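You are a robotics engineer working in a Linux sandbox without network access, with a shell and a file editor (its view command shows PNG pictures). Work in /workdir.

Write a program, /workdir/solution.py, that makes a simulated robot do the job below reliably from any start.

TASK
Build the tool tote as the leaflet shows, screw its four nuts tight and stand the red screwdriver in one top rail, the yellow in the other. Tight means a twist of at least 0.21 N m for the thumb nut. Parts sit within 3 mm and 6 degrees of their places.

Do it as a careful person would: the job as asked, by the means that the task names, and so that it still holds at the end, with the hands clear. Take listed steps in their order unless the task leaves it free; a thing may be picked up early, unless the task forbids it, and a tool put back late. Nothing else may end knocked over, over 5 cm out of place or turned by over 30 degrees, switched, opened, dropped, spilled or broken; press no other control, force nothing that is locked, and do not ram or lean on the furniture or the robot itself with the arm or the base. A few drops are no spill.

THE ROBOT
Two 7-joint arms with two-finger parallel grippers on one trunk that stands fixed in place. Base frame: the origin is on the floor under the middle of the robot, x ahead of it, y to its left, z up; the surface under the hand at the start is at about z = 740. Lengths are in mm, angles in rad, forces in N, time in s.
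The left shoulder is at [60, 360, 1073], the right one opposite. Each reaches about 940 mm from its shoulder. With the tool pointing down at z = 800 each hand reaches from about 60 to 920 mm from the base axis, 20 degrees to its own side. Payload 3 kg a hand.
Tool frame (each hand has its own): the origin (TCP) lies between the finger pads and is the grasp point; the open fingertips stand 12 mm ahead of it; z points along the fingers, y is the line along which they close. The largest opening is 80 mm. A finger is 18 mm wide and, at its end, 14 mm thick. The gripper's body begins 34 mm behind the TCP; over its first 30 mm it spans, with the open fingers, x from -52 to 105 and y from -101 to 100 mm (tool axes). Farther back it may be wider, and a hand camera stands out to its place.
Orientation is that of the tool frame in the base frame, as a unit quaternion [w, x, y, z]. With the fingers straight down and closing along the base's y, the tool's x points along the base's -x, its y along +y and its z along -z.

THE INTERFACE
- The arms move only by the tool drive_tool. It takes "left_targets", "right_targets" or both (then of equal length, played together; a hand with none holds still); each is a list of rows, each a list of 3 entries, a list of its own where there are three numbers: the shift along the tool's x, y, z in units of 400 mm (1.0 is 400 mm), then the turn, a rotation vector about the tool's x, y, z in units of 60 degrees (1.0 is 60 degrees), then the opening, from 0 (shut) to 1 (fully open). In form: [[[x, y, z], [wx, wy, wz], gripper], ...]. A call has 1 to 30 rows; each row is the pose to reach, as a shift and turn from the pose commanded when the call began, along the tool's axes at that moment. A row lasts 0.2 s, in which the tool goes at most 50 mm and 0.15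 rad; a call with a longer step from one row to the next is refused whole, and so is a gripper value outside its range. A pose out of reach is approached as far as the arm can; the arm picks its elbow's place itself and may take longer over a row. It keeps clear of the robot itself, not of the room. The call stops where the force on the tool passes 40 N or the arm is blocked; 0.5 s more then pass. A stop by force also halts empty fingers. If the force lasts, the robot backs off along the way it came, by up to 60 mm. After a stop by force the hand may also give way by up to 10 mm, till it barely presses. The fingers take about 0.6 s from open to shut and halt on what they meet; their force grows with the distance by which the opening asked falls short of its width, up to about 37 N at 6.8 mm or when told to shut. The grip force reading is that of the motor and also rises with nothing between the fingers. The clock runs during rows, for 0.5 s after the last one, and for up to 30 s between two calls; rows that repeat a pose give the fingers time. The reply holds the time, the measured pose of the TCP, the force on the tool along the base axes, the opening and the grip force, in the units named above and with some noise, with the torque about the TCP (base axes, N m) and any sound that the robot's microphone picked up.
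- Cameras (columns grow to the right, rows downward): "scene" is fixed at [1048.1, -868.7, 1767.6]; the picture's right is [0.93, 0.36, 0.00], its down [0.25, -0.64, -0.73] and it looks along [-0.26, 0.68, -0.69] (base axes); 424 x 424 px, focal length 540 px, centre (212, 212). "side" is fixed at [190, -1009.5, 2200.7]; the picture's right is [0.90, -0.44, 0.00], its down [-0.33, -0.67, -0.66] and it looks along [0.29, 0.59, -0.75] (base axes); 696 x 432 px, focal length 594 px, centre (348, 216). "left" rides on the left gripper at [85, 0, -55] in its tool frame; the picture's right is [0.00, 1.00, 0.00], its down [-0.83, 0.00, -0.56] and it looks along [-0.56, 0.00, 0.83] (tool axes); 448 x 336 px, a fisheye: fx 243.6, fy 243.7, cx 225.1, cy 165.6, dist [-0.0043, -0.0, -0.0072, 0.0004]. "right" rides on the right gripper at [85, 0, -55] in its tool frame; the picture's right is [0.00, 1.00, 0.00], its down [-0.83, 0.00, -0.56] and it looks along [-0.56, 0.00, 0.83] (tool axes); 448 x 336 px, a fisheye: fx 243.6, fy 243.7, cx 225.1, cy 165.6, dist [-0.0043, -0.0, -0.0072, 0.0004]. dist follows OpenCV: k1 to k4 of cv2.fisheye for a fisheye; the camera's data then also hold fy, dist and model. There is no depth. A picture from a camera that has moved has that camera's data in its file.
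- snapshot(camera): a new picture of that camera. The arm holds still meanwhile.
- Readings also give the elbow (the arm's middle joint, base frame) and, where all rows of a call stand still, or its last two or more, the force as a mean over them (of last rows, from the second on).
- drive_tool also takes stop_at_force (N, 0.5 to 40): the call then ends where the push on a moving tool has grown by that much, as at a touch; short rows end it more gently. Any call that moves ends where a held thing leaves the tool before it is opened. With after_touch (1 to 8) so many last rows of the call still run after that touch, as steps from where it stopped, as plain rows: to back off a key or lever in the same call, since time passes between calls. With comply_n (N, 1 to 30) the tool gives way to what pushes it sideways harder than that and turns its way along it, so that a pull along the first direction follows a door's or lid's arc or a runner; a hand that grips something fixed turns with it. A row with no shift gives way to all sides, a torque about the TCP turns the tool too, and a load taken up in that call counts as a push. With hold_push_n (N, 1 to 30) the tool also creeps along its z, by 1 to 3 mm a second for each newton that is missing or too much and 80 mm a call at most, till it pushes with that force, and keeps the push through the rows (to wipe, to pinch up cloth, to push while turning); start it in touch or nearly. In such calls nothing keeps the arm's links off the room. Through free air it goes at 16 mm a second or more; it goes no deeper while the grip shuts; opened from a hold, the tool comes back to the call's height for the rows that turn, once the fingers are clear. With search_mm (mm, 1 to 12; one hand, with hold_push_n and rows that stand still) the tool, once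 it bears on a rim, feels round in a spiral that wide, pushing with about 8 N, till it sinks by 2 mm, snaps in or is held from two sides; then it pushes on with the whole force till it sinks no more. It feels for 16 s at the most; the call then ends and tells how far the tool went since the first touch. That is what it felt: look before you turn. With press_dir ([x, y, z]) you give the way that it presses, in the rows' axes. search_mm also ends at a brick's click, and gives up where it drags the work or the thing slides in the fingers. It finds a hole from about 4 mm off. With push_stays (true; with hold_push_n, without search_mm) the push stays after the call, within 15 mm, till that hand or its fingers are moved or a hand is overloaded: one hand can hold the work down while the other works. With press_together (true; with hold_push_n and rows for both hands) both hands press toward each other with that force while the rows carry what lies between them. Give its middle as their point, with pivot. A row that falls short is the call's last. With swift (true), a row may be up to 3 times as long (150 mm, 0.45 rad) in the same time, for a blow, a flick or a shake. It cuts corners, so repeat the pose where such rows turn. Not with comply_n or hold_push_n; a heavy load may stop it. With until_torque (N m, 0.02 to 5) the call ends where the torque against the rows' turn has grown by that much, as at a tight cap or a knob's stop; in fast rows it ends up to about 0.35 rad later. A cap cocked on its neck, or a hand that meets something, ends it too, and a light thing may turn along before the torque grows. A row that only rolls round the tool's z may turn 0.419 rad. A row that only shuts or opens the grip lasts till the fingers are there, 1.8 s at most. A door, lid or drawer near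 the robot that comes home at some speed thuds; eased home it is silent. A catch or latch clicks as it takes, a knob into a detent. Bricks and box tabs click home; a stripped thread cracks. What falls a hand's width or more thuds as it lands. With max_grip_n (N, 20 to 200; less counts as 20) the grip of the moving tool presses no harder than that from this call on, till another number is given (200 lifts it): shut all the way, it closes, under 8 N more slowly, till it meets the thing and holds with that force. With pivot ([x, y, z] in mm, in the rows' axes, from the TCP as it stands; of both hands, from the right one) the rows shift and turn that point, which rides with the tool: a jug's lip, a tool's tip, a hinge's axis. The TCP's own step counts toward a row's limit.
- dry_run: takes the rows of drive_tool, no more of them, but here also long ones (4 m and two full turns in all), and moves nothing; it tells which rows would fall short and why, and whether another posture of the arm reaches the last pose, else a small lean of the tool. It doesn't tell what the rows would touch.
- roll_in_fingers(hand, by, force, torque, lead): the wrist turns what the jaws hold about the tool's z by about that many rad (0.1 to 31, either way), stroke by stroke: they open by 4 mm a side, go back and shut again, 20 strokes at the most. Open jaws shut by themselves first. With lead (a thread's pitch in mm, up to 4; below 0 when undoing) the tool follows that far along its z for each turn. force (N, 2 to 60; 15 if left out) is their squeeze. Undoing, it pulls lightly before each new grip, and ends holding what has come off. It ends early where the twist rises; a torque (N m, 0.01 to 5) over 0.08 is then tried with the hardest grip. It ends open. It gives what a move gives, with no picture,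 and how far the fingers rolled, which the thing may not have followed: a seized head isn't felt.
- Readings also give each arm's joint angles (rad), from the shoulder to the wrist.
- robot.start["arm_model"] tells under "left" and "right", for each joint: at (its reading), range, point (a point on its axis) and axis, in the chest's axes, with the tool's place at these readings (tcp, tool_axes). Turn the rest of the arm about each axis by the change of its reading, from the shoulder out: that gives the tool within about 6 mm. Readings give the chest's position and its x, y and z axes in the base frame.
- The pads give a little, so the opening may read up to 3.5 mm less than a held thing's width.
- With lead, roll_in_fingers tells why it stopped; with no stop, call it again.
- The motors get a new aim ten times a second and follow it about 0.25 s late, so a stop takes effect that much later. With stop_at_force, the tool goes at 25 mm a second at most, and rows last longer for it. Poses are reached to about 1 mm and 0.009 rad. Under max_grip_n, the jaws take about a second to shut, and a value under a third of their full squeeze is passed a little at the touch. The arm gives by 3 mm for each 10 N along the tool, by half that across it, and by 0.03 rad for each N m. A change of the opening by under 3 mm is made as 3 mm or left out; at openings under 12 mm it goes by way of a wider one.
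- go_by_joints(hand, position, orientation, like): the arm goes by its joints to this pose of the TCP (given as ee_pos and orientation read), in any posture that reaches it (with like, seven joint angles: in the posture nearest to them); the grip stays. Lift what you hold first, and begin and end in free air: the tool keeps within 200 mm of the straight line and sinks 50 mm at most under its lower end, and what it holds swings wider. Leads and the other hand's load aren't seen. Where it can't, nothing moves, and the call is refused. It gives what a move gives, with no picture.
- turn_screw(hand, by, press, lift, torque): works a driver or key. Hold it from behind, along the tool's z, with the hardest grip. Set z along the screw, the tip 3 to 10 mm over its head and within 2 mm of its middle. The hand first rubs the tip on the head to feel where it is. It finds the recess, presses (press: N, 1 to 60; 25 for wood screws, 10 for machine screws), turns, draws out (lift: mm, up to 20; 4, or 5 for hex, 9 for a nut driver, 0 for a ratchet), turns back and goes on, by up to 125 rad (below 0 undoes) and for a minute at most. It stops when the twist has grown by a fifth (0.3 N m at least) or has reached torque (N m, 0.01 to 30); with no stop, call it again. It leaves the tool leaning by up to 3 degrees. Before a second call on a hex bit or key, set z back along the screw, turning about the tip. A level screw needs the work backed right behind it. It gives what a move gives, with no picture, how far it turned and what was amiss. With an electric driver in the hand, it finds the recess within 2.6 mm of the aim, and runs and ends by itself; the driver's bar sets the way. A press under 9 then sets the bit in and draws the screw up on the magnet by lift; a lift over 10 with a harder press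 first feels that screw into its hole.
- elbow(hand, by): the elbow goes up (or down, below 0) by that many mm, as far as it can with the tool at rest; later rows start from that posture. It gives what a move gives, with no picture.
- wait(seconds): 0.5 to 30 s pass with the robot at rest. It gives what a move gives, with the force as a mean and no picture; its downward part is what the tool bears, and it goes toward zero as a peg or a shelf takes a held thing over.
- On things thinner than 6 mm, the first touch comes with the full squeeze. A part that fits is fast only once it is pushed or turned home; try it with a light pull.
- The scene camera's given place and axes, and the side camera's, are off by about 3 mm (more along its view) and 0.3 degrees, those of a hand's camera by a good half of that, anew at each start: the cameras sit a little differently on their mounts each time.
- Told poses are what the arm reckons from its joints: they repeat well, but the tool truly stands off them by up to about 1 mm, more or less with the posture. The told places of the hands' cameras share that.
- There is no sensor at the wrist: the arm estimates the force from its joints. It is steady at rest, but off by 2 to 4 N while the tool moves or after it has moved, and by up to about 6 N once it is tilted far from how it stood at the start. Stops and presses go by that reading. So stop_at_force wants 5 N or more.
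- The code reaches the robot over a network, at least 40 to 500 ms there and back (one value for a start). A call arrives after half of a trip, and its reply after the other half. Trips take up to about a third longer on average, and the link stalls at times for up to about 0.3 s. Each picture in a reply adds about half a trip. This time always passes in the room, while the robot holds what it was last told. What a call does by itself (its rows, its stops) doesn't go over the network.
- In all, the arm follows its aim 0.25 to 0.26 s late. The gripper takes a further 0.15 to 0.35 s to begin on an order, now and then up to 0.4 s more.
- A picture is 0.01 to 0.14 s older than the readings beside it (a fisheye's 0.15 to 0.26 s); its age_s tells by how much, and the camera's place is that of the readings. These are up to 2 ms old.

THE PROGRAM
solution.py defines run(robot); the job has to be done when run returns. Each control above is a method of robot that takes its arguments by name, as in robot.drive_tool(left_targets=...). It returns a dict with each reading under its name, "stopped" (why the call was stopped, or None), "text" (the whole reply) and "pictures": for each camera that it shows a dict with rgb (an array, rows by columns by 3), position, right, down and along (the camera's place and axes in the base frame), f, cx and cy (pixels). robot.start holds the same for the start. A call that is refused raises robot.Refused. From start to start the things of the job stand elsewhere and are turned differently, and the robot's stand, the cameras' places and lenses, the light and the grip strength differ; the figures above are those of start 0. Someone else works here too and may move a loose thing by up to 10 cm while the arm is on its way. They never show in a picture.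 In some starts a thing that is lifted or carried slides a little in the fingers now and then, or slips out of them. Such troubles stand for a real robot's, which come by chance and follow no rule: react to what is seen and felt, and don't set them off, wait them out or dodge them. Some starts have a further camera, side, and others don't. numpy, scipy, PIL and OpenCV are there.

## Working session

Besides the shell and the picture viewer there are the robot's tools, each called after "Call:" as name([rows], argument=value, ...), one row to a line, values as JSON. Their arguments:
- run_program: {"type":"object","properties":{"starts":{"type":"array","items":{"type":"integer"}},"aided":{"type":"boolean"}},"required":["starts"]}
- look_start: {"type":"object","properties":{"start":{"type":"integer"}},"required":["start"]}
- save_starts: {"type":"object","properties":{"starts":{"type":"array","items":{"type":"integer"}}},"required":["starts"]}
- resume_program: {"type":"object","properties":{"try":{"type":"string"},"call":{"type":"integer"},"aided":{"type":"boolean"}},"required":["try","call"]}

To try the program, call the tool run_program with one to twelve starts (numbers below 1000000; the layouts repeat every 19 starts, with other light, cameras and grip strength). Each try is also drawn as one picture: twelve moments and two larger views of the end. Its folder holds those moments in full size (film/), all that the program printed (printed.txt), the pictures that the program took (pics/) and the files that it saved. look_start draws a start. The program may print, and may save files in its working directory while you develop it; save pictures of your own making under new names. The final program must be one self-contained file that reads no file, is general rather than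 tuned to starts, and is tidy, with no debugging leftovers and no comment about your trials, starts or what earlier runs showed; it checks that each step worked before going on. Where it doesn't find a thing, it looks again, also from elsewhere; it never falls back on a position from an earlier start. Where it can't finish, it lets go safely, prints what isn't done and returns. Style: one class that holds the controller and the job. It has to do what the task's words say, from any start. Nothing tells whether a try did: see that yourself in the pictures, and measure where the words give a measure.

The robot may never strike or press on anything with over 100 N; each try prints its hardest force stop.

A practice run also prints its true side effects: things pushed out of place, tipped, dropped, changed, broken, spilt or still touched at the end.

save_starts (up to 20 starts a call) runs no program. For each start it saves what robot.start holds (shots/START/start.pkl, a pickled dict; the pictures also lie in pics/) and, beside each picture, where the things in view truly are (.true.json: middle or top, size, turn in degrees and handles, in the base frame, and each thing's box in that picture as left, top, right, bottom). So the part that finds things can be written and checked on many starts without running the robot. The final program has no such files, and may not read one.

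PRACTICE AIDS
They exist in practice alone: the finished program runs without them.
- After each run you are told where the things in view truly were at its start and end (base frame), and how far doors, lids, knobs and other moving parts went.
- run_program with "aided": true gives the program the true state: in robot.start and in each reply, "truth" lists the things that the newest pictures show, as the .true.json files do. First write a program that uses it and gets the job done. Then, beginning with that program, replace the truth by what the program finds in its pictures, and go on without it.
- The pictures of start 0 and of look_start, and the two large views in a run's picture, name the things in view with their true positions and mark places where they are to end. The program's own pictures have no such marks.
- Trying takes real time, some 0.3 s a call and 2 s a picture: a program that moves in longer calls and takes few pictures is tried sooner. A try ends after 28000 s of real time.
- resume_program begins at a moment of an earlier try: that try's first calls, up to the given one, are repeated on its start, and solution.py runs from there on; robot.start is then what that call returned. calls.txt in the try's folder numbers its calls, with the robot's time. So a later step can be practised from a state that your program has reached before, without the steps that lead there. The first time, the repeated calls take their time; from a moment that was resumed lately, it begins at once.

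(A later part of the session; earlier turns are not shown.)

```bash
cd /workdir && cat src/10_geometry.py src/20_parts.py
```

```text
"""Build the tool tote of the leaflet with two arms and their hand cameras.

Lengths are in mm and angles in degrees unless named otherwise. A pose is a 4 x 4 matrix.
Parts are found in plan views made from the hand cameras' pictures; their exact poses come from
fitting the edges of small solid models to the pictures.
"""
import itertools
import math
from collections import namedtuple
from types import SimpleNamespace

import cv2
import numpy as np
from numpy.linalg import inv
from scipy.ndimage import maximum_filter1d
from scipy.optimize import least_squares
from scipy.spatial import cKDTree
from scipy.spatial.transform import Rotation

# ---------------------------------------------------------------- poses

TABLE = 740.0
UP = np.array([0.0, 0.0, 1.0])
NOTHING = np.zeros((0, 3))


def pose(x=0.0, y=0.0, z=0.0, yaw=0.0):
    c, s = np.cos(np.radians(yaw)), np.sin(np.radians(yaw))
    return np.array([[c, -s, 0, x], [s, c, 0, y], [0, 0, 1, z], [0, 0, 0, 1.0]])


def twist(x):
    """The pose for a shift and a rotation vector, six numbers in all."""
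    T = np.eye(4)
    T[:3, :3] = cv2.Rodrigues(np.radians(np.asarray(x[3:6], float)))[0]
    T[:3, 3] = x[:3]
    return T


def untwist(T):
    return np.r_[T[:3, 3], Rotation.from_matrix(T[:3, :3]).as_rotvec(degrees=True)]


def carry(T, points):
    return np.asarray(points, float) @ T[:3, :3].T + T[:3, 3]


def raised(T, dz):
    return pose(z=dz) @ T


def yaw_of(T):
    return np.degrees(np.arctan2(T[1, 0], T[0, 0]))


def tilt_of(T):
    return np.degrees(np.arccos(np.clip(T[2, 2], -1, 1)))


def tilt_between(A, B):
    return float(tilt_of(A @ inv(B)))


def wrap(angle, period=360.0):
    return (angle + period / 2) % period - period / 2


def apart(A, B):
    return float(np.hypot(*(A[:2, 3] - B[:2, 3])))


def apart3(A, B):
    return float(np.linalg.norm(A[:3, 3] - B[:3, 3]))


def upright(T):
    return pose(*T[:3, 3], yaw_of(T))


def fallen(T):
    """Whether a part lies on its side, or hangs askew on something."""
    return tilt_of(T) > (5.5 if T[2, 3] < TABLE + 12 else 2.5)


def stance(T):
    """A part's pose without the slight lean that it has in a slot or that a picture gives it."""
    return T if fallen(T) else upright(T)


def unit(v):
    return v / (np.linalg.norm(v, axis=-1, keepdims=True) + 1e-12)


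def heading(T):
    """The yaw of a tool that points down."""
    return yaw_of(T @ inv(tool((0, 0, 0))))


def tool(point, yaw=0.0, lean=0.0, roll=0.0):
    """A tool pose. At yaw 0 the camera is on the robot's side; lean points the fingers away from it."""
    return pose(*point, yaw) @ twist([0, 0, 0, roll, 0, 0]) @ twist([0, 0, 0, 0, 180 - lean, 0])


# ---------------------------------------------------------------- solid models

# edges: short straight pieces (n, 2, 3); boxes: corners (n, 2, 3); rounds: upright cones (x, y, z0, z1, r0, r1)
Shape = namedtuple("Shape", "edges boxes rounds")


def box(x0, x1, y0, y1, z0, z1):
    return [[x0, y0, z0], [x1, y1, z1]]


def line(a, b, step):
    a, b = np.array(a, float), np.array(b, float)
    cuts = np.linspace(a, b, max(1, int(round(np.linalg.norm(b - a) / step))) + 1)
    return [[p, q] for p, q in zip(cuts, cuts[1:])]


def outline(corners, z, step):
    return [e for a, b in zip(corners, corners[1:] + corners[:1]) for e in line([*a, z], [*b, z], step)]


def circle(x, y, z, r, n):
    a = np.linspace(0, 2 * np.pi, n + 1)
    r = r * (1 + 1 / np.cos(np.pi / n)) / 2
    ring = np.c_[x + r * np.cos(a), y + r * np.sin(a), np.full(n + 1, z)]
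    return [[p, q] for p, q in zip(ring, ring[1:])]


def solid(boxes=(), step=None, edges=(), rounds=()):
    """A shape made of boxes and cones; with step, the boxes' true edges are added to the given ones."""
    boxes = np.array(boxes, float).reshape(-1, 2, 3)
    edges = list(edges)
    for axis in range(3 if step else 0):
        u, v = [a for a in range(3) if a != axis]
        stops = np.unique(boxes[:, :, axis])
        probes = np.zeros((4, 3))
        probes[:, [u, v]] = 0.05 * np.array([[1, 1], [1, -1], [-1, 1], [-1, -1]])
        for a, b, (lo, hi) in itertools.product(np.unique(boxes[:, :, u]), np.unique(boxes[:, :, v]),
                                                zip(stops, stops[1:])):
            ends = np.zeros((2, 3))
            ends[:, u], ends[:, v], ends[:, axis] = a, b, (lo, hi)
            near = (ends.mean(0) + probes)[:, None]
            if ((near > boxes[:, 0]) & (near < boxes[:, 1])).all(2).any(1).sum() % 2:
                edges += line(*ends, step)
    return Shape(np.array(edges, float).reshape(-1, 2, 3), boxes, np.array(rounds, float).reshape(-1, 6))


def merged(placed):
    """One shape from (shape, pose) pairs whose poses are turned by quarter turns only."""
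    rounds = [np.r_[carry(T, [*r[:2], 0])[:2], r[2:4] + T[2, 3], r[4:]] for s, T in placed for r in s.rounds]
    return Shape(np.concatenate([carry(T, s.edges) for s, T in placed]),
                 np.concatenate([np.sort(carry(T, s.boxes), 1) for s, T in placed]),
                 np.array(rounds).reshape(-1, 6))


def distance(shape, points):
    """How far each point is from the shape; 0 inside it."""
    p = points[:, None]
    gap = np.maximum(np.maximum(shape.boxes[:, 0] - p, p - shape.boxes[:, 1]), 0)
    best = np.sqrt((gap ** 2).sum(2)).min(1, initial=1e6)
    for x, y, z0, z1, *radii in shape.rounds:
        side = np.maximum(np.hypot(points[:, 0] - x, points[:, 1] - y) - max(radii), 0)
        best = np.minimum(best, np.hypot(side, np.maximum(np.maximum(z0 - points[:, 2], points[:, 2] - z1), 0)))
    return best


def screened(shape, eye, points, grow):
    """Which points the shape, grown by a margin, hides from the eye."""
    ray = points - eye
    ray = np.where(np.abs(ray) < 1e-6, 1e-6, ray)
    a = (shape.boxes[:, 0] - grow - eye) / ray[:, None]
    b = (shape.boxes[:, 1] + grow - eye) / ray[:, None]
    enter, leave = np.minimum(a, b).max(2), np.maximum(a, b).min(2)
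    hit = ((enter < leave) & (enter < 1) & (leave > 0)).any(1)
    flat = (ray[:, :2] ** 2).sum(1)
    for x, y, z0, z1, *radii in shape.rounds:
        off = eye[:2] - (x, y)
        mid = -(ray[:, :2] @ off) / flat
        room = mid ** 2 - (off @ off - (min(radii) + grow) ** 2) / flat
        half = np.sqrt(np.maximum(room, 0))
        a, b = (z0 - grow - eye[2]) / ray[:, 2], (z1 + grow - eye[2]) / ray[:, 2]
        enter, leave = np.maximum(mid - half, np.minimum(a, b)), np.minimum(mid + half, np.maximum(a, b))
        hit |= (room > 0) & (enter < leave) & (enter < 1) & (leave > 0)
    return hit


def skin(shape, step):
    """Points all over the shape's surface."""
    points = []
    for lo, hi in shape.boxes:
        axes = [np.linspace(a, b, int(np.ceil((b - a) / step)) + 1) for a, b in zip(lo, hi)]
        grid = np.stack(np.meshgrid(*axes), -1).reshape(-1, 3)
        points.append(grid[((grid == lo) | (grid == hi)).any(1)])
    for x, y, z0, z1, r0, r1 in shape.rounds:
        for z, r in np.linspace((z0, r0), (z1, r1), int(np.ceil((z1 - z0) / step)) + 1):
            points.append(np.array(circle(x, y, z, r, max(6, int(6.3 * r / step))))[:, 0])
    return np.concatenate(points)


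# ---------------------------------------------------------------- the parts
# Each part's origin is in the middle of its underside, with x along its length.

SUNK, DECK, RIM, RAIL_TOP, ROD_TOP = 14.0, 18.0, 88.0, 98.0, 107.0      # heights in the built tote
RODS = [(115.0, 60.0), (-115.0, 60.0), (-115.0, -60.0), (115.0, -60.0)]
NUT_R, NUT_HUB, NUT_H, NUT_GRIP, NUT_GAPE = 13.8, 5.4, 16.0, 15.5, 36.0
THREAD = 6.0                # how far over the rail a nut takes the thread; it sinks by 1 mm a turn


def floor_shape():
    cuts = [(90.9, 5.3), (33.9, 5.3), (33.9, 56.3), (26.1, 56.3), (26.1, 5.3)]
    half = cuts + [(-x, y) for x, y in cuts[::-1]]
    edges = outline(half + [(-x, -y) for x, y in half], DECK, 8)
    edges += outline([(137, 82), (-137, 82), (-137, -82), (137, -82)], DECK, 10)
    for x, y in RODS:
        edges += outline([(x + a, y + b) for a, b in 15.9 * np.array([(1, 1), (-1, 1), (-1, -1), (1, -1)])], DECK, 8)
    rods = [(x, y, DECK, ROD_TOP, 2.8, 2.8) for x, y in RODS]
    return solid([box(-137, 137, -82, 82, 0, DECK)], None, edges, rods)


def post_shape():
    corners = [box(*sorted((4 * a, 15 * a)), *sorted((4 * b, 15 * b)), 0, 74) for a in (1, -1) for b in (1, -1)]
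    return solid(corners + [box(-7, 7, -7, 7, 0, 74)], 6, circle(0, 0, 74, 3.75, 8) + circle(0, 0, 0, 3.75, 8))


def board_shape(thickness, panels):
    """A board whose few edges across its thickness count threefold, as they alone place it when seen edge-on."""
    shape = solid([box(x0, x1, -thickness / 2, thickness / 2, z0, z1) for x0, x1, z0, z1 in panels], 7)
    across = shape.edges[:, 0, 1] != shape.edges[:, 1, 1]
    return shape._replace(edges=np.repeat(shape.edges, np.where(across, 3, 1), 0))


def rail_shape():
    holes = [e for x, y, r in ((60, 11, 4), (-60, 11, 4), (0, -5, 3.75)) for e in circle(x, y, 10, r, 10)]
    return solid([box(-75, 75, -26, 26, 0, 10)], 8, holes)


def nut_shape():
    rims = circle(0, 0, NUT_H, NUT_R, 20) + circle(0, 0, NUT_HUB, NUT_R, 20) + circle(0, 0, 0, 7, 12)
    rims += circle(0, 0, NUT_H, 3.05, 10) + circle(0, 0, 0, 3.05, 10)
    return solid(edges=rims, rounds=[(0, 0, 0, NUT_HUB, 7, 7), (0, 0, NUT_HUB, NUT_H, NUT_R, NUT_R)])


def driver_shape():
    profile = [(57, 10), (59.5, 12), (63, 12), (72, 9), (86, 13), (123, 13), (134, 8.5)]
    handle = [(0, 0, z0, z1, r0, r1) for (z0, r0), (z1, r1) in zip(profile, profile[1:])]
    rims = circle(0, 0, 134, 8.5, 14) + circle(0, 0, 59.5, 12, 14)
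    return solid(edges=rims, rounds=[(0, 0, 0, 57, 3, 3)] + handle)


SHAPES = {
    "floor": floor_shape(),
    "post": post_shape(),
    "long": board_shape(6, [(-107, 107, 0, 70)]),
    "short": board_shape(6, [(-52, 52, 0, 70)]),
    "divider": board_shape(6, [(-55.5, -5.5, 0, 73.5), (5.5, 55.5, 0, 73.5), (-55.5, 55.5, 0, 36.5)]),
    "handle": board_shape(9, [(-90, -34, 0, 73.5), (34, 90, 0, 73.5), (-26, 26, 0, 73.5), (-72, 72, 37, 100),
                              (-60, -43, 90, 148), (43, 60, 90, 148), (-60, 60, 129, 148)]),
    "rail": rail_shape(),
    "nut": nut_shape(),
    "red": driver_shape(),
    "yellow": driver_shape(),
    "rack": solid([box(-136, 136, -145, 145, 0, 22)]),
    "block": solid([box(-65, 65, -20, 20, 0, 44)]),
}
SKINS = {kind: skin(shape, 15 if kind == "rack" else 7) for kind, shape in SHAPES.items()}

# foot: how high it stands over the table as laid out; level: the height at which it shows in a plan view;
# turn: the angle after which it looks the same (0 if round); width: between the fingers;
# sure: the least rating at which it counts as found in a plan view; seen: the least share of its edges
# that a close picture has to show; entry: how far over its seat it first meets the tote;
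# seats: its places in the floor's frame.
Kind = namedtuple("Kind", "name colour foot level turn width sure seen entry seats")
HOLES = [pose(x, 0, RAIL_TOP - 57) for x in (99, -99)]
KINDS = {
    "floor": Kind("floor", "wood", 0, DECK, 180, 0, 0.1, 0.33, 0, [pose()]),
    "post": Kind("corner post", None, 0, 74, 90, 30, 0.09, 0.5, 93, [pose(x, y, SUNK) for x, y in RODS]),
    "short": Kind("short board", "green", 6, 70, 180, 6, 0.1, 0.42, 70, [pose(x, 0, DECK, 90) for x in (115, -115)]),
    "long": Kind("long board", "green", 6, 70, 180, 6, 0.1, 0.42, 70, [pose(0, y, DECK) for y in (60, -60)]),
    "divider": Kind("divider", "wood", 6, 73.5, 180, 6, 0.1, 0.42, 74, [pose(x, 0, SUNK, 90) for x in (30, -30)]),
    "handle": Kind("handle board", "wood", 6, 148, 180, 9, 0.1, 0.42, 74, [pose(0, 0, SUNK)]),
    "rail": Kind("top rail", "wood", 0, 10, 360, 52, 0.45, 0.55, 19, [pose(104, 0, RIM, -90), pose(-104, 0, RIM, 90)]),
    "nut": Kind("thumb nut", "black", 0, NUT_H, 0, 2 * NUT_R, 0.35, 0.48, 9, [pose(*r, RAIL_TOP) for r in RODS]),
    "red": Kind("red screwdriver", "red", 5, 105, 0, 26, 0.04, 0.3, 57, HOLES[:1]),
    "yellow": Kind("yellow screwdriver", "yellow", 5, 105, 0, 26, 0.04, 0.3, 57, HOLES[1:]),
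}
BOARDS, DRIVERS, SMALL = ("short", "long", "divider", "handle"), ("red", "yellow"), ("post", "rail", "nut")
FINISHED = np.concatenate([carry(seat, SKINS[k]) for k in KINDS for seat in KINDS[k].seats if k not in DRIVERS])
IN_RACK = [(kind, pose(x, y, 6)) for kind, x, y in [("short", 70, -126), ("short", -70, -126), ("divider", 72, -63),
                                                    ("divider", -72, -63), ("long", 0, 0), ("long", 0, 63),
                                                    ("handle", 0, 126)]]
FLOOR_RIM = np.array(outline([(137, 82), (-137, 82), (-137, -82), (137, -82)], 0, 15))[:, 0]


def footprint(kind):
    """Points along the outline of a part, as seen from above."""
    corners = cv2.convexHull(SKINS[kind][:, :2].astype(np.float32))[:, 0].tolist()
    return np.array(outline(corners, 0, 12))[:, 0]


def ends(kind):
    """The two ends of a part's underside."""
    return SHAPES[kind].boxes[:, :, 0].max(initial=0) * np.array([[1, 0, 0], [-1, 0, 0]])


def strain(route, seat):
    """The lever at which the table's friction twists a post by which the floor is dragged through these poses."""
    rims = np.array([carry(T, FLOOR_RIM) for T in route])
    arms = rims - np.array([(T @ seat)[:3, 3] for T in route])[:, None]
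    return np.abs(np.cross(arms[1:], unit(np.diff(rims, axis=0)))[..., 2].mean(1)).mean()


def intrusion(route, points):
    """How far the points come into a margin round the floor while it is dragged through these poses."""
    return max(0.0, *(((137 + 22, 82 + 22) - np.abs(carry(inv(T), points)[:, :2])).min(1).max() for T in route))


def middle_of(kind, T):
    """A level frame in the middle of a part."""
    return pose(*carry(T, (0, 0, SKINS[kind][:, 2].max() / 2)))


def flipped(kind, T):
    """The part turned upside down where it is."""
    return T @ twist([0, 0, SKINS[kind][:, 2].max(), 0, 180, 0])


def alike(kind, T):
    """The poses that put a part in the same place, the most upright first."""
    both = kind in ("post", "short", "long", "rail")
    return sorted([T, flipped(kind, T)] if both else [T], key=tilt_of)


def mismatch(kind, A, B):
    """How far the surface of a part at A lies from where it would be at B."""
    return distance(SHAPES[kind], carry(inv(B) @ A, SKINS[kind][::5])).max()


def levelled(kind, T):
    """A part that lies askew, set level about its middle, with its lowest point where it is."""
    axis = max([*T[:3, :3].T, *-T[:3, :3].T], key=lambda a: a[2])
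    turn = twist([0, 0, 0, *unit(np.cross(axis, UP)) * np.degrees(np.arccos(min(axis[2], 1)))])
    level = middle_of(kind, T) @ turn @ inv(middle_of(kind, T)) @ T
    return raised(level, carry(T, SKINS[kind])[:, 2].min() - carry(level, SKINS[kind])[:, 2].min())


def grounded(kind, T):
    """A part put level on the table where it is."""
    level = levelled(kind, T)
    return raised(level, TABLE - carry(level, SKINS[kind])[:, 2].min())


def guises(part):
    """The poses that a fallen part can be taken for, in its own frame: either way up, as it lies or set level."""
    level = levelled(part.kind, part.pose)
    poses = [part.pose] + [level] * (tilt_between(part.pose, level) > 3)
    return [inv(part.pose) @ T for P in poses for T in alike(part.kind, P)]


def attitudes(kind):
    """The ways in which a part can come to lie or lean, yaw apart: centred, with its lowest point at height 0."""
    most = 181 if len(alike(kind, pose())) == 1 else 91
    if kind in BOARDS + ("rail",):
        angles = [*itertools.product(range(0, most, 10), (0, 10, -10, 20, -20)),
                  *itertools.product([90 * (kind != "rail")], range(30, 91, 10))]
    else:
        angles = [(0, slope) for slope in range(0, most, 30 if kind == "nut" else 10)]
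    for roll, slope in angles:
        T = twist([0, 0, 0, 0, slope, 0]) @ twist([0, 0, 0, roll, 0, 0])
        points = carry(T, SKINS[kind])
        yield pose(*-(points.min(0) + points.max(0))[:2] / 2, -points[:, 2].min()) @ T


def turns(kind):
    """The turns about its upright that leave a part as it is."""
    return [pose(yaw=a) for a in range(0, 360, KINDS[kind].turn or 15)]


# ---------------------------------------------------------------- the hand, in the tool frame

LENS = np.array([85.0, 0.0, -55.0])
CAMERA = pose(*LENS) @ twist([0, 0, 0, 0, -34.16, 0]) @ pose(yaw=90)
PALM = [box(-24, 24, -102, 102, -66, -34), box(-31, 31, -102, 102, -112, -66), box(-52, -24, -17, 17, -81, -45)]
RIG = solid(PALM + [box(70, 112, -17, 17, -84, -44), box(24, 90, -10, 10, -105, -65), box(-95, 0, -36, 36, -158, -100)],
            rounds=[(0, 0, -260, -100, 48, 48)])
RIG_CORNERS = skin(RIG, 60)
BETWEEN_PADS = np.array([1, 0, 1, 0, 1, 0])                 # the shifts and the turn that the pads leave to a held part


def fingers(opening):
    return [box(-x, x, *sorted((side * (opening / 2 + inner), side * (opening / 2 + outer))), z0, z1)
            for x, inner, outer, z0, z1 in ((9, 0, 14, -6, 12), (10, 6, 21, -20, -6), (11, 8, 26, -34, -20))
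            for side in (1, -1)]


def tip_depth(lean):
    """How far the fingertips reach below the TCP."""
    return 12 * np.cos(np.radians(lean)) + 9 * abs(np.sin(np.radians(lean)))


def fingertips(T, opening):
    """The height of the lowest corner of the fingers."""
    return T[2, 3] + 12 * T[2, 2] - 9 * abs(T[2, 0]) - (opening / 2 + 14) * abs(T[2, 1])


def hand_shape(opening):
    return solid(list(RIG.boxes) + fingers(opening), rounds=RIG.rounds)


def grasps(kind):
    """Ways to hold a part, as (cost, the tool's pose in the part's frame), the cheapest first."""
    holds = {"post": [(0, 66)], "long": [(-45, 62), (-60, 62)], "short": [(0, 62), (-20, 62), (-30, 62)],
             "divider": [(-22, 65.5), (22, 65.5), (-33, 65.5)], "handle": [(-20, 140), (-45, 140), (45, 140)],
             "rail": [(-45, 15), (-60, 15), (60, 15)], "nut": [(0, NUT_GRIP)]}.get(kind, [(0, 113)])
    tilts = (0, 2, -2, 4, -4, 6, -6, 8, -8) if kind == "handle" else (0,)
    found = []
    for (rank, (x, z)), lean, tilt in itertools.product(enumerate(holds), range(-55, 56, 5), tilts):
        grasp = tool((x, 0, max(z, tip_depth(lean) + 3)), 0, lean)
        if distance(RIG, carry(inv(grasp), SKINS[kind])).min() > 3:
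            cost = rank + abs(lean) / (5 if lean > 0 else 4) + abs(tilt)
            found += [(cost, twist([0, 0, 0, tilt, 0, 0]) @ pose(yaw=yaw) @ grasp)
                      for yaw in range(0, 360, min(KINDS[kind].turn, 180) or 15)]
    return sorted(found, key=lambda g: g[0])


def flat_span(kind):
    """What the fingers span of a board that lies flat: its height, or the bar over the handle board's window."""
    return 19.0 if kind == "handle" else KINDS[kind].level


def side_grasps(kind):
    """Ways to hold a part that has fallen over, leaving room for the other hand to take it the right way."""
    if kind in BOARDS + ("rail",):
        places = {"long": (20, 45, 70, 90), "handle": (30, 0), "rail": (60, 30)}.get(kind, (38,))
        depth = -8.0 if kind == "rail" else KINDS[kind].width / 2 - 1.2
        middle = KINDS[kind].level - flat_span(kind) / 2
        return [(abs(lean) / 10, pose(yaw=yaw) @ twist([0, 0, middle, roll, 0, 0]) @
                 tool((-x, 0, tip_depth(lean) - depth), 0, lean) @ pose(yaw=half)) for lean in (0, 15, -15, 30, -30)
                for x in places for roll in (90, -90) for yaw in (0, 180) for half in (0, 180)]
    heights = {"post": (22, 34, 10), "nut": ((NUT_HUB + NUT_H) / 2,)}.get(kind, (88, 63))
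    leans = (180, 165, 150, 135, 120) if kind == "nut" else (90, 75, 105, 60, 120, 45, 135)
    return [(rank / 2 + back / 5, pose(yaw=yaw) @ tool((0, 0, z), 0, side * lean) @ pose(z=-back))
            for rank, lean in enumerate(leans) for back in ((3, 9.5) if kind == "nut" else (2.5, 8)) for z in heights
            for side in (1, -1) for yaw in range(0, 360, KINDS[kind].turn or 15)]


def span(kind, grasp):
    """How thick the part is between the fingers."""
    return flat_span(kind) if kind in BOARDS + ("rail",) and abs(grasp[2, 1]) > 0.7 else KINDS[kind].width


def squared(kind, grasp):
    """A grasp as it is once the pads have tilted the handle board to lie flat between them."""
    slight = kind == "handle" and abs(grasp[2, 1]) < 0.2
    return twist([0, 0, 0, -np.degrees(np.arcsin(slight * grasp[2, 1])) * np.sign(grasp[1, 1]), 0, 0]) @ grasp


GRASPS = {kind: grasps(kind) for kind in KINDS if kind != "floor"}
SIDE_GRASPS = {kind: side_grasps(kind) for kind in GRASPS}
UPRIGHT_ON_NUT = [(cost, grasp) for cost, grasp in GRASPS["nut"] if cost == 0]
AT_BOARD_END = [(lean / 10, pose(yaw=yaw) @ tool((-101, 0, 65), 0, lean)) for lean in (10, 20, 0) for yaw in (0, 180)]
FINGERTIP_DOWN = [(abs(lean) / 5, tool((0, 0, 1 + tip_depth(lean)), yaw, lean))
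                  for lean in range(-50, 51, 5) for yaw in range(0, 360, 20)]


def on_top(part):
    """Ways to stand the shut fingertips on a part: in its middle, or toward one of its ends."""
    T, size = stance(part.pose), np.ptp(SKINS[part.kind], axis=0)
    points, ways = carry(T, SKINS[part.kind]), []
    for side in (0, 1, -1) if size.max() > 100 or fallen(T) and size.max() > 60 else (0,):
        spot = middle_of(part.kind, T)[:2, 3] + 0.3 * side * size.max() * T[:2, size.argmax()]
        top = inv(T) @ pose(*spot, points[np.linalg.norm(points[:, :2] - spot, axis=1) < 17, 2].max(), yaw_of(T))
        ways += [(cost + abs(side), top @ grasp) for cost, grasp in FINGERTIP_DOWN]
    if fallen(T):
        ways = [way for way in ways if distance(RIG, carry(inv(way[1]), SKINS[part.kind][::5])).min() > 5]
    return sorted(ways, key=lambda way: way[0])


def turned(turn, ways):
    return [(cost, turn @ grasp) for cost, grasp in ways]


def touches(part):
    """All the ways in which a hand can move a part that stands as it should."""
    return sorted(GRASPS[part.kind] + (on_top(part) if part.kind == "rail" else []), key=lambda way: way[0])


def takings(kind, given):
    """The ways, as (how the part is turned over, grasp), to take a part that the other hand holds with this grasp."""
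    body = hand_shape(min(80.0, span(kind, given) + 10))
    taking = skin(hand_shape(gape(kind, GRASPS[kind][0][1])), 8)
    for (_, grasp), turn in itertools.product(GRASPS[kind], alike(kind, pose())):
        T = inv(given) @ turn @ grasp
        if T[2, 2] < 0.3 and all(distance(body, carry(T @ pose(z=z), taking)).min() > 3.5 for z in (0, -20)):
            yield turn, grasp


def lift(kind):
    """How far a part is raised before it is carried off."""
    return 50.0 if kind in DRIVERS else 22.0


def gape(kind, grasp):
    """How far the fingers open to take a part, or to stand on it."""
    if distance(SHAPES[kind], carry(grasp, [(-9, 0, 12), (9, 0, 12), (0, 0, 6)])).min() > 0.5:
        return 0.0
    thick = span(kind, grasp)
    return min(80.0, thick + (52.0 if kind == "handle" and thick < 10 else 16.0 if kind == "nut" else 22.0))
```

```bash
cd /workdir && cat src/40_paths.py src/50_arms.py
```

```text
# ---------------------------------------------------------------- reach and paths

UPPER_ARM, FOREARM, WRIST_OFFSET, WRIST_TO_TCP = 326.6, 392.8, 88.0, 207.0
WRIST_MIDDLE, WRIST_SWING = 45.0, 164.0     # the last joint's range; its middle is turned toward the other arm


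# stretch: the mm that the arm could still go out; turn: the last joint's angle from its middle;
# bend: how far the tool is bent down from the forearm
Posture = namedtuple("Posture", "stretch turn bend wrist outward elbow")


def posture(shoulder, T):
    """How the arm stands, with its elbow up, when the tool is at T."""
    zx, zy, zz = T[:3, 2].tolist()
    flange = x, y, z = (T[:3, 3] - WRIST_TO_TCP * T[:3, 2] - shoulder).tolist()
    pitch, least = 0.0, math.asin(max(zz, -1.0)) + 0.2
    for _ in range(3):
        flat = math.cos(pitch) / math.hypot(x, y)
        along = flat * (x * zx + y * zy) + math.sin(pitch) * zz
        outward = flat * x - along * zx, flat * y - along * zy, math.sin(pitch) - along * zz
        scale = WRIST_OFFSET / math.hypot(*outward)
        x, y, z = (f - scale * o for f, o in zip(flange, outward))
        span = math.hypot(x, y, z)
        dip = math.acos(min(1.0, (FOREARM ** 2 + span ** 2 - UPPER_ARM ** 2) / (2 * FOREARM * span)))
        slope = math.asin(z / span) - dip
        pitch = max(min(slope - 0.21, 0.0), least)
    outward, flat = np.array(outward) * scale / WRIST_OFFSET, math.cos(slope) / math.hypot(x, y)
    last = math.degrees(math.atan2(outward @ T[:3, 1], -outward @ T[:3, 0]))
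    bend = math.degrees(slope - 0.21 - math.atan2(min(zz, -1e-9), (x * zx + y * zy) / math.hypot(x, y)))
    wrist = shoulder + (x, y, z)
    return Posture(UPPER_ARM + FOREARM - span, wrap(last - math.copysign(WRIST_MIDDLE, shoulder[1])),
                   bend, wrist, outward, wrist - FOREARM * np.array([flat * x, flat * y, math.sin(slope)]))


def arm_gap(shoulder, T, points):
    """How close the wrist's housing and the forearm come to the points and the table."""
    arm = posture(shoulder, T)
    axis = np.cross(arm.outward, T[:3, 2])
    points = above(points, arm.wrist[2] - 125) - arm.wrist
    along = points @ axis
    around = np.sqrt(np.maximum((points ** 2).sum(1) - along ** 2, 0))
    gaps = [np.hypot(np.maximum(np.abs(along - 40) - 100, 0), np.maximum(around - 56, 0)).min(initial=99),
            arm.wrist[2] - 56 + min(140 * axis[2], -60 * axis[2]) - TABLE]
    for start in (20 * axis, 90 * axis):
        run = arm.elbow - arm.wrist - start
        share = np.clip((points - start) @ run / (run @ run), 0, 1)
        gaps.append(np.linalg.norm(points - start - share[:, None] * run, axis=1).min(initial=150) - 52)
    return min(gaps) - 4


def heap(*clouds):
    """Point clouds as one, the lowest points first."""
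    points = np.concatenate([NOTHING, *clouds])
    return points[np.argsort(points[:, 2])]


def above(points, z):
    return points[np.searchsorted(points[:, 2], z):]


def split(shoulder, T):
    """A tool pose as place, swing from upright, and a yaw that keeps within the last joint's range."""
    axis = np.cross(-UP, T[:3, 2])
    swing = unit(axis) * np.degrees(np.arctan2(np.linalg.norm(axis), -T[2, 2]))
    arm = T[:3, 3] - WRIST_TO_TCP * T[:3, 2] - shoulder
    about = np.degrees(np.arctan2(arm[1], arm[0])) - np.sign(shoulder[1]) * WRIST_MIDDLE - posture(shoulder, T).turn
    return np.r_[T[:3, 3], swing, about + wrap(heading(twist([0, 0, 0, *-swing]) @ T) - about)]


def nearest_on(path, T):
    """The pose on a path that lies nearest to T."""
    poses = [A @ twist(share * untwist(inv(A) @ B)) for A, B in zip(path, path[1:]) for share in np.linspace(0, 1, 21)]
    return min(poses, key=lambda P: np.linalg.norm(untwist(inv(P) @ T)))


def rolled(T, angle, step):
    """Poses that only roll the tool about the fingers' axis."""
    return [T @ pose(yaw=a) for a in np.linspace(0, angle, int(abs(angle) / step) + 2)[1:]]


def between(shoulder, A, B, step=40.0, turn=7.5):
    """Tool poses from A to B, evenly spaced."""
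    a, b = split(shoulder, A), split(shoulder, B)
    change = b - a
    n = int(max(np.linalg.norm(change[:3]) / step, (np.linalg.norm(change[3:6]) + abs(change[6])) / turn)) + 1
    return [twist(x[:6]) @ tool((0, 0, 0), x[6]) for x in np.linspace(a, b, n + 1)[1:]]


# ---------------------------------------------------------------- the job

HANDS = ("left", "right")
OTHER = {"left": "right", "right": "left"}
SIDE = {"left": 1, "right": -1}
WORKTOP = ((530, 990), (-680, 680))
NEAR_EDGE, RIGHT_EDGE = 520.0, -480.0                       # the table reaches at least this far
LEAFLET_FOOT, LEAFLET_END = 935.0, -215.0                   # the leaflet leans back from beyond this x, left of this y
SITE = pose(630, -20, TABLE, 90)                            # about where both hands reach all of the tote
HOVER = 30.0                                                # how far above its entry a part is first looked at
TIGHT = (0.25, 0.3)                                         # N m: the twist asked for, with a margin for the reading's noise
PAD_TORQUE = 0.012                                          # N m that the pads pass to a nut for each N of grip
LEAST_FALLEN = 0.75                                         # the share of its usual edges that a fallen part has to show
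BENDS = [(0.5, 0.5, 0.5), (0.5, 0.9, 0.1), (0.9, 0.5, 0.1), (0.1, 0.9, 0.3), (0.9, 0.9, 0.2), (0.8, 0.0, 0.0)]
DITHER = [(0, 0, 0), (0, 0, 0), (0.7, 0, 0), (-0.7, 0, 0), (0, 0.7, 0), (0, -0.7, 0), (0, 0, 0.5), (0, 0, -0.5)]

# cost: of the grasp itself; cramp: what little room and a long way add to it
Hold = namedtuple("Hold", "hand grasp cost cramp")


class Trouble(Exception):
    """A step did not go as planned."""


class ToteBuilder:
    def __init__(self, robot):
        self.robot = robot
        self.now = robot.start
        chest = np.eye(4)
        chest[:3, :3], chest[:3, 3] = np.array(self.now["chest axes"]).T, self.now["chest position"]
        self.shoulder = {h: carry(chest, robot.start["arm_model"][h]["point"][1]) for h in HANDS}
        self.bias = {h: np.zeros(3) for h in HANDS}         # the tool's reading less its place by the camera's data
        self.aim = {h: self.tcp(h) for h in HANDS}          # the pose last commanded
        self.opening = {h: 80.0 for h in HANDS}
        self.mount = {h: np.eye(4) for h in HANDS}          # how each camera truly sits
        self.calibrated = {h: False for h in HANDS}
        self.held = {h: None for h in HANDS}
        self.busy = None                                    # the hand that moved last
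        self.floor = None
        self.loose = []                                     # parts on the table
        self.built = [SimpleNamespace(kind="floor", seat=pose(), fast=True)]        # parts in the tote
        self.stands = []                                    # the boards' rack and the screwdrivers' block
        self.right_edge = RIGHT_EDGE                        # how far the table is known to reach
        self.block_home = None                              # where the block stood, while it is pulled aside
        self.pulled_for = []                                # the parts for whose sake it was pulled
        self.drag = None                                    # how the floor is going to be dragged
        self.drags = 0                                      # how often it has been
        self.sited = False                                  # whether the floor lies where it is to stay

    # ------------------------------------------------------------ the arms

    def tcp(self, hand):
        w, *xyz = self.now[hand + "_orientation"]
        T = pose(*self.now[hand + "_ee_pos"] - self.bias[hand])
        T[:3, :3] = Rotation.from_quat([*xyz, w]).as_matrix()
        return T

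    def width(self, hand):
        return self.now[hand + "_gripper_width"]

    def bearing(self, hand, point):
        arm = point - self.shoulder[hand]
        return np.degrees(np.arctan2(arm[1], arm[0]))

    def reaches(self, hand, T, spare=4.0):
        arm = posture(self.shoulder[hand], T)
        return spare < arm.stretch < 460 and abs(arm.turn) < WRIST_SWING - 15 and arm.bend > -12

    def pulled_in(self, hand, T, spare=4.0):
        """T, drawn toward the shoulder as far as the arm's length asks."""
        inward = unit((self.shoulder[hand] - T[:3, 3]) * (1, 1, 0))
        for _ in range(3):
            T = pose(*inward * max(0.0, spare - posture(self.shoulder[hand], T).stretch)) @ T
        return T

    def drive(self, hand, path, openings=None, **options):
        """Take the tool through the poses, one to a row. Tells whether it was stopped by a force."""
        openings = openings or [self.opening[hand]] * len(path)
        self.opening[hand], self.busy = openings[-1], hand
        for first in range(0, len(path), 20):
            start, part = self.aim[hand], path[first:first + 20]
            steps = [untwist(inv(start) @ T) for T in part]
            rows = [[(s[:3] / 400).tolist(), (s[3:] / 60).tolist(), w / 80] for s, w in zip(steps, openings[first:])]
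            self.now = self.robot.drive_tool(**{hand + "_targets": rows}, **options)
            stopped, tcp = self.now["stopped"], self.tcp(hand)
            touched = bool(stopped) and "as much as was asked" in self.now["text"]
            self.aim[hand] = nearest_on([start] + part, tcp) if touched else part[-1]
            miss = untwist(inv(self.aim[hand]) @ tcp)
            shift, turn = np.linalg.norm(miss[:3]), np.linalg.norm(miss[3:])
            short = "out of reach" in self.now["text"]
            if short or (stopped and not touched) or (not touched and (shift > 1.8 or turn > 1)):
                self.aim[hand] = tcp
            self.check_grips()
            if short or (not options and (stopped or shift > 12 or turn > 5)):
                raise Trouble(f"the {hand} arm did not get where it was sent")
            if stopped:
                return True
        return False

    def check_grips(self):
        for hand, part in self.held.items():
            if part and (f"({hand} hand): the held thing left" in self.now["text"] or self.width(hand) < 0.875 * part.span - 4.5):
                self.held[hand], self.aim[hand], self.busy = None, self.tcp(hand), hand
                raise Trouble(f"a {KINDS[part.kind].name} slipped out of the fingers")

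    def move(self, hand, T, step=40.0, turn=7.5, rest=0, **options):
        return self.drive(hand, between(self.shoulder[hand], self.aim[hand], T, step, turn) + [T] * rest, **options)

    def feel(self, hand, T, force):
        """Go straight to T till the tool meets this force; slowly at both ends, where it is likely to."""
        start = self.aim[hand]
        length, gone, shares = max(apart3(start, T), 1.0), 0.0, []
        while gone < length:
            gone += 2.5 if gone < 9 or gone > length - 14 else 5.0
            shares.append(min(1.0, gone / length))
        path = [start @ twist(share * untwist(inv(start) @ T)) for share in shares]
        return self.drive(hand, path + [T], stop_at_force=force)

    def grip(self, hand, opening):
        self.opening[hand] = float(opening)
        self.drive(hand, [self.aim[hand]] * 2)
        return self.width(hand)

    def settle(self, hand, T, points, within=0.45):
        """Move to T, and correct till these points of the tool's frame are where they should be."""
        for _ in range(4):
            before = self.now[hand + "_wrist_force"][2]
            self.move(hand, T, step=15, rest=1)
            if self.now[hand + "_wrist_force"][2] > before + 9:
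                raise Trouble("a part met the tote too early")
            miss = np.linalg.norm((carry(self.tcp(hand), points) - carry(T, points))[:, :2], axis=1).max()
            if miss < within:
                break
            self.aim[hand] = T @ twist(0.6 * untwist(inv(T) @ self.tcp(hand)))

    def raise_elbow(self, hand):
        """The arm lets its elbow wander sideways, but reach and room are reckoned with it up."""
        arm = unit(posture(self.shoulder[hand], self.aim[hand]).wrist - self.shoulder[hand])
        elbow = self.now[hand + "_elbow"] - self.shoulder[hand]
        aside = abs(unit(np.cross(arm, UP)) @ elbow)
        if aside > max(50, 0.4 * np.linalg.norm(np.cross(arm, elbow))):
            self.now = self.robot.elbow(hand=hand, by=300)
            log("elbow", aside, unit(np.cross(arm, UP)) @ (self.now[hand + "_elbow"] - self.shoulder[hand]))

    def travel(self, hand, T, rest=0):
        """Take the hand to T over what is on the table, with the other hand out of the way. A part is carried low."""
        other = OTHER[hand]
        if not self.held[other] and apart(self.aim[other], self.home(other)) > 8 and apart(T, self.home(hand)) > 8:
            self.travel(other, self.home(other))
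        shoulder, start, part, cloud = self.shoulder[hand], self.aim[hand], self.held[hand], self.cloud()
        opening = self.width(hand) if part else 80.0

        def at(P, height):
            return self.pulled_in(hand, raised(P, height - P[2, 3]))

        def clear(P):
            bottom = carry(P @ part.grasp, SKINS[part.kind])[:, 2].min() if part else P[2, 3]
            low = max(min(start[2, 3], T[2, 3]), P[2, 3] + TABLE + (30 if part else 195) - bottom)
            return next((z for z in np.arange(low, 1150, 12) if self.room(hand, at(P, z), opening, cloud, part) > 20), 1150)

        across = [start] + between(shoulder, start, T, 30)
        heights = maximum_filter1d([float(clear(P)) for P in across], 3)
        heights = np.maximum(heights, [P[2, 3] * (not part) for P in across])
        heights = np.minimum(np.maximum.accumulate(heights), np.maximum.accumulate(heights[::-1])[::-1])
        stops = [start] + [at(P, z) for P, z in zip(across, heights)] + [T]
        path = [P for A, B in zip(stops, stops[1:]) if not np.allclose(A, B) for P in between(shoulder, A, B, 40, 8)]
        self.drive(hand, [self.pulled_in(hand, P, 2) for P in path] + [T] * max(rest, not path))
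        self.raise_elbow(hand)

    def home(self, hand):
        """Where the hand waits; over the table if it holds a part."""
        return tool((600, SIDE[hand] * 420, 1090) if self.held[hand] else (430, SIDE[hand] * 480, 1050))

    def go_home(self, hand):
        """Take the hand to where it waits; by the joints if the arm has wound itself up."""
        try:
            self.travel(hand, self.home(hand))
        except Trouble:
            if self.aim[hand][2, 3] < 880:
                raise
            *xyz, w = Rotation.from_matrix(self.home(hand)[:3, :3]).as_quat().tolist()
            self.now = self.robot.go_by_joints(hand=hand, position=self.home(hand)[:3, 3].tolist(), orientation=[w, *xyz],
                                               like=list(self.robot.start[hand + "_joint angles"]))
            self.aim[hand] = self.tcp(hand)
            self.check_grips()

    def back_off(self, hand):
        """Get a hand out from among the parts, wherever it was stopped."""
        if self.held[hand] or self.aim[hand][2, 3] > 940:
            return
        if self.width(hand) > 2 and self.opening[hand] < self.width(hand):
            self.grip(hand, min(80.0, self.width(hand) + 12))
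        self.move(hand, self.pulled_in(hand, self.aim[hand] @ pose(z=-60)), step=15)

    # ------------------------------------------------------------ room for the hand

    def things(self, *but):
        """Everything on the table as (kind, pose)."""
        parts = [(p.kind, p.pose) for p in self.loose + self.stands if not any(p is b for b in but)]
        built = [p for p in self.built if self.floor is not None and not any(p is b for b in but)]
        return parts + [(p.kind, self.floor @ p.seat) for p in built]

    def cloud(self, *but):
        return heap(*(carry(T, SKINS[kind]) for kind, T in self.things(*but)))

    def room(self, hand, T, opening, cloud, part=None):
        """The gap, up to 25 mm, that the hand at T and the part in it leave to the table and the cloud's points."""
        corners = carry(T, RIG_CORNERS)
        lowest = corners[:, 2].min()
        leaflet = np.maximum(LEAFLET_FOOT + 0.3 * (corners[:, 2] - TABLE) - corners[:, 0], LEAFLET_END - corners[:, 1])
        gaps = [25, lowest - TABLE, leaflet.min() + 10, arm_gap(self.shoulder[hand], T, cloud)]
        bodies = [(RIG, T, lowest), (Shape((), np.array(fingers(opening)), ()), T, T[2, 3] - 20)]
        if part:
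            bodies.append((SHAPES[part.kind], T @ part.grasp, carry(T @ part.grasp, SKINS[part.kind])[:, 2].min()))
        for shape, place, bottom in bodies:
            points = carry(inv(place), above(cloud, bottom - 25))
            reach = np.abs(shape.boxes).max((0, 1), initial=40) + 25
            gaps.append(distance(shape, points[(np.abs(points[:, :2]) < reach[:2]).all(1)]).min(initial=25))
        return min(gaps)
```

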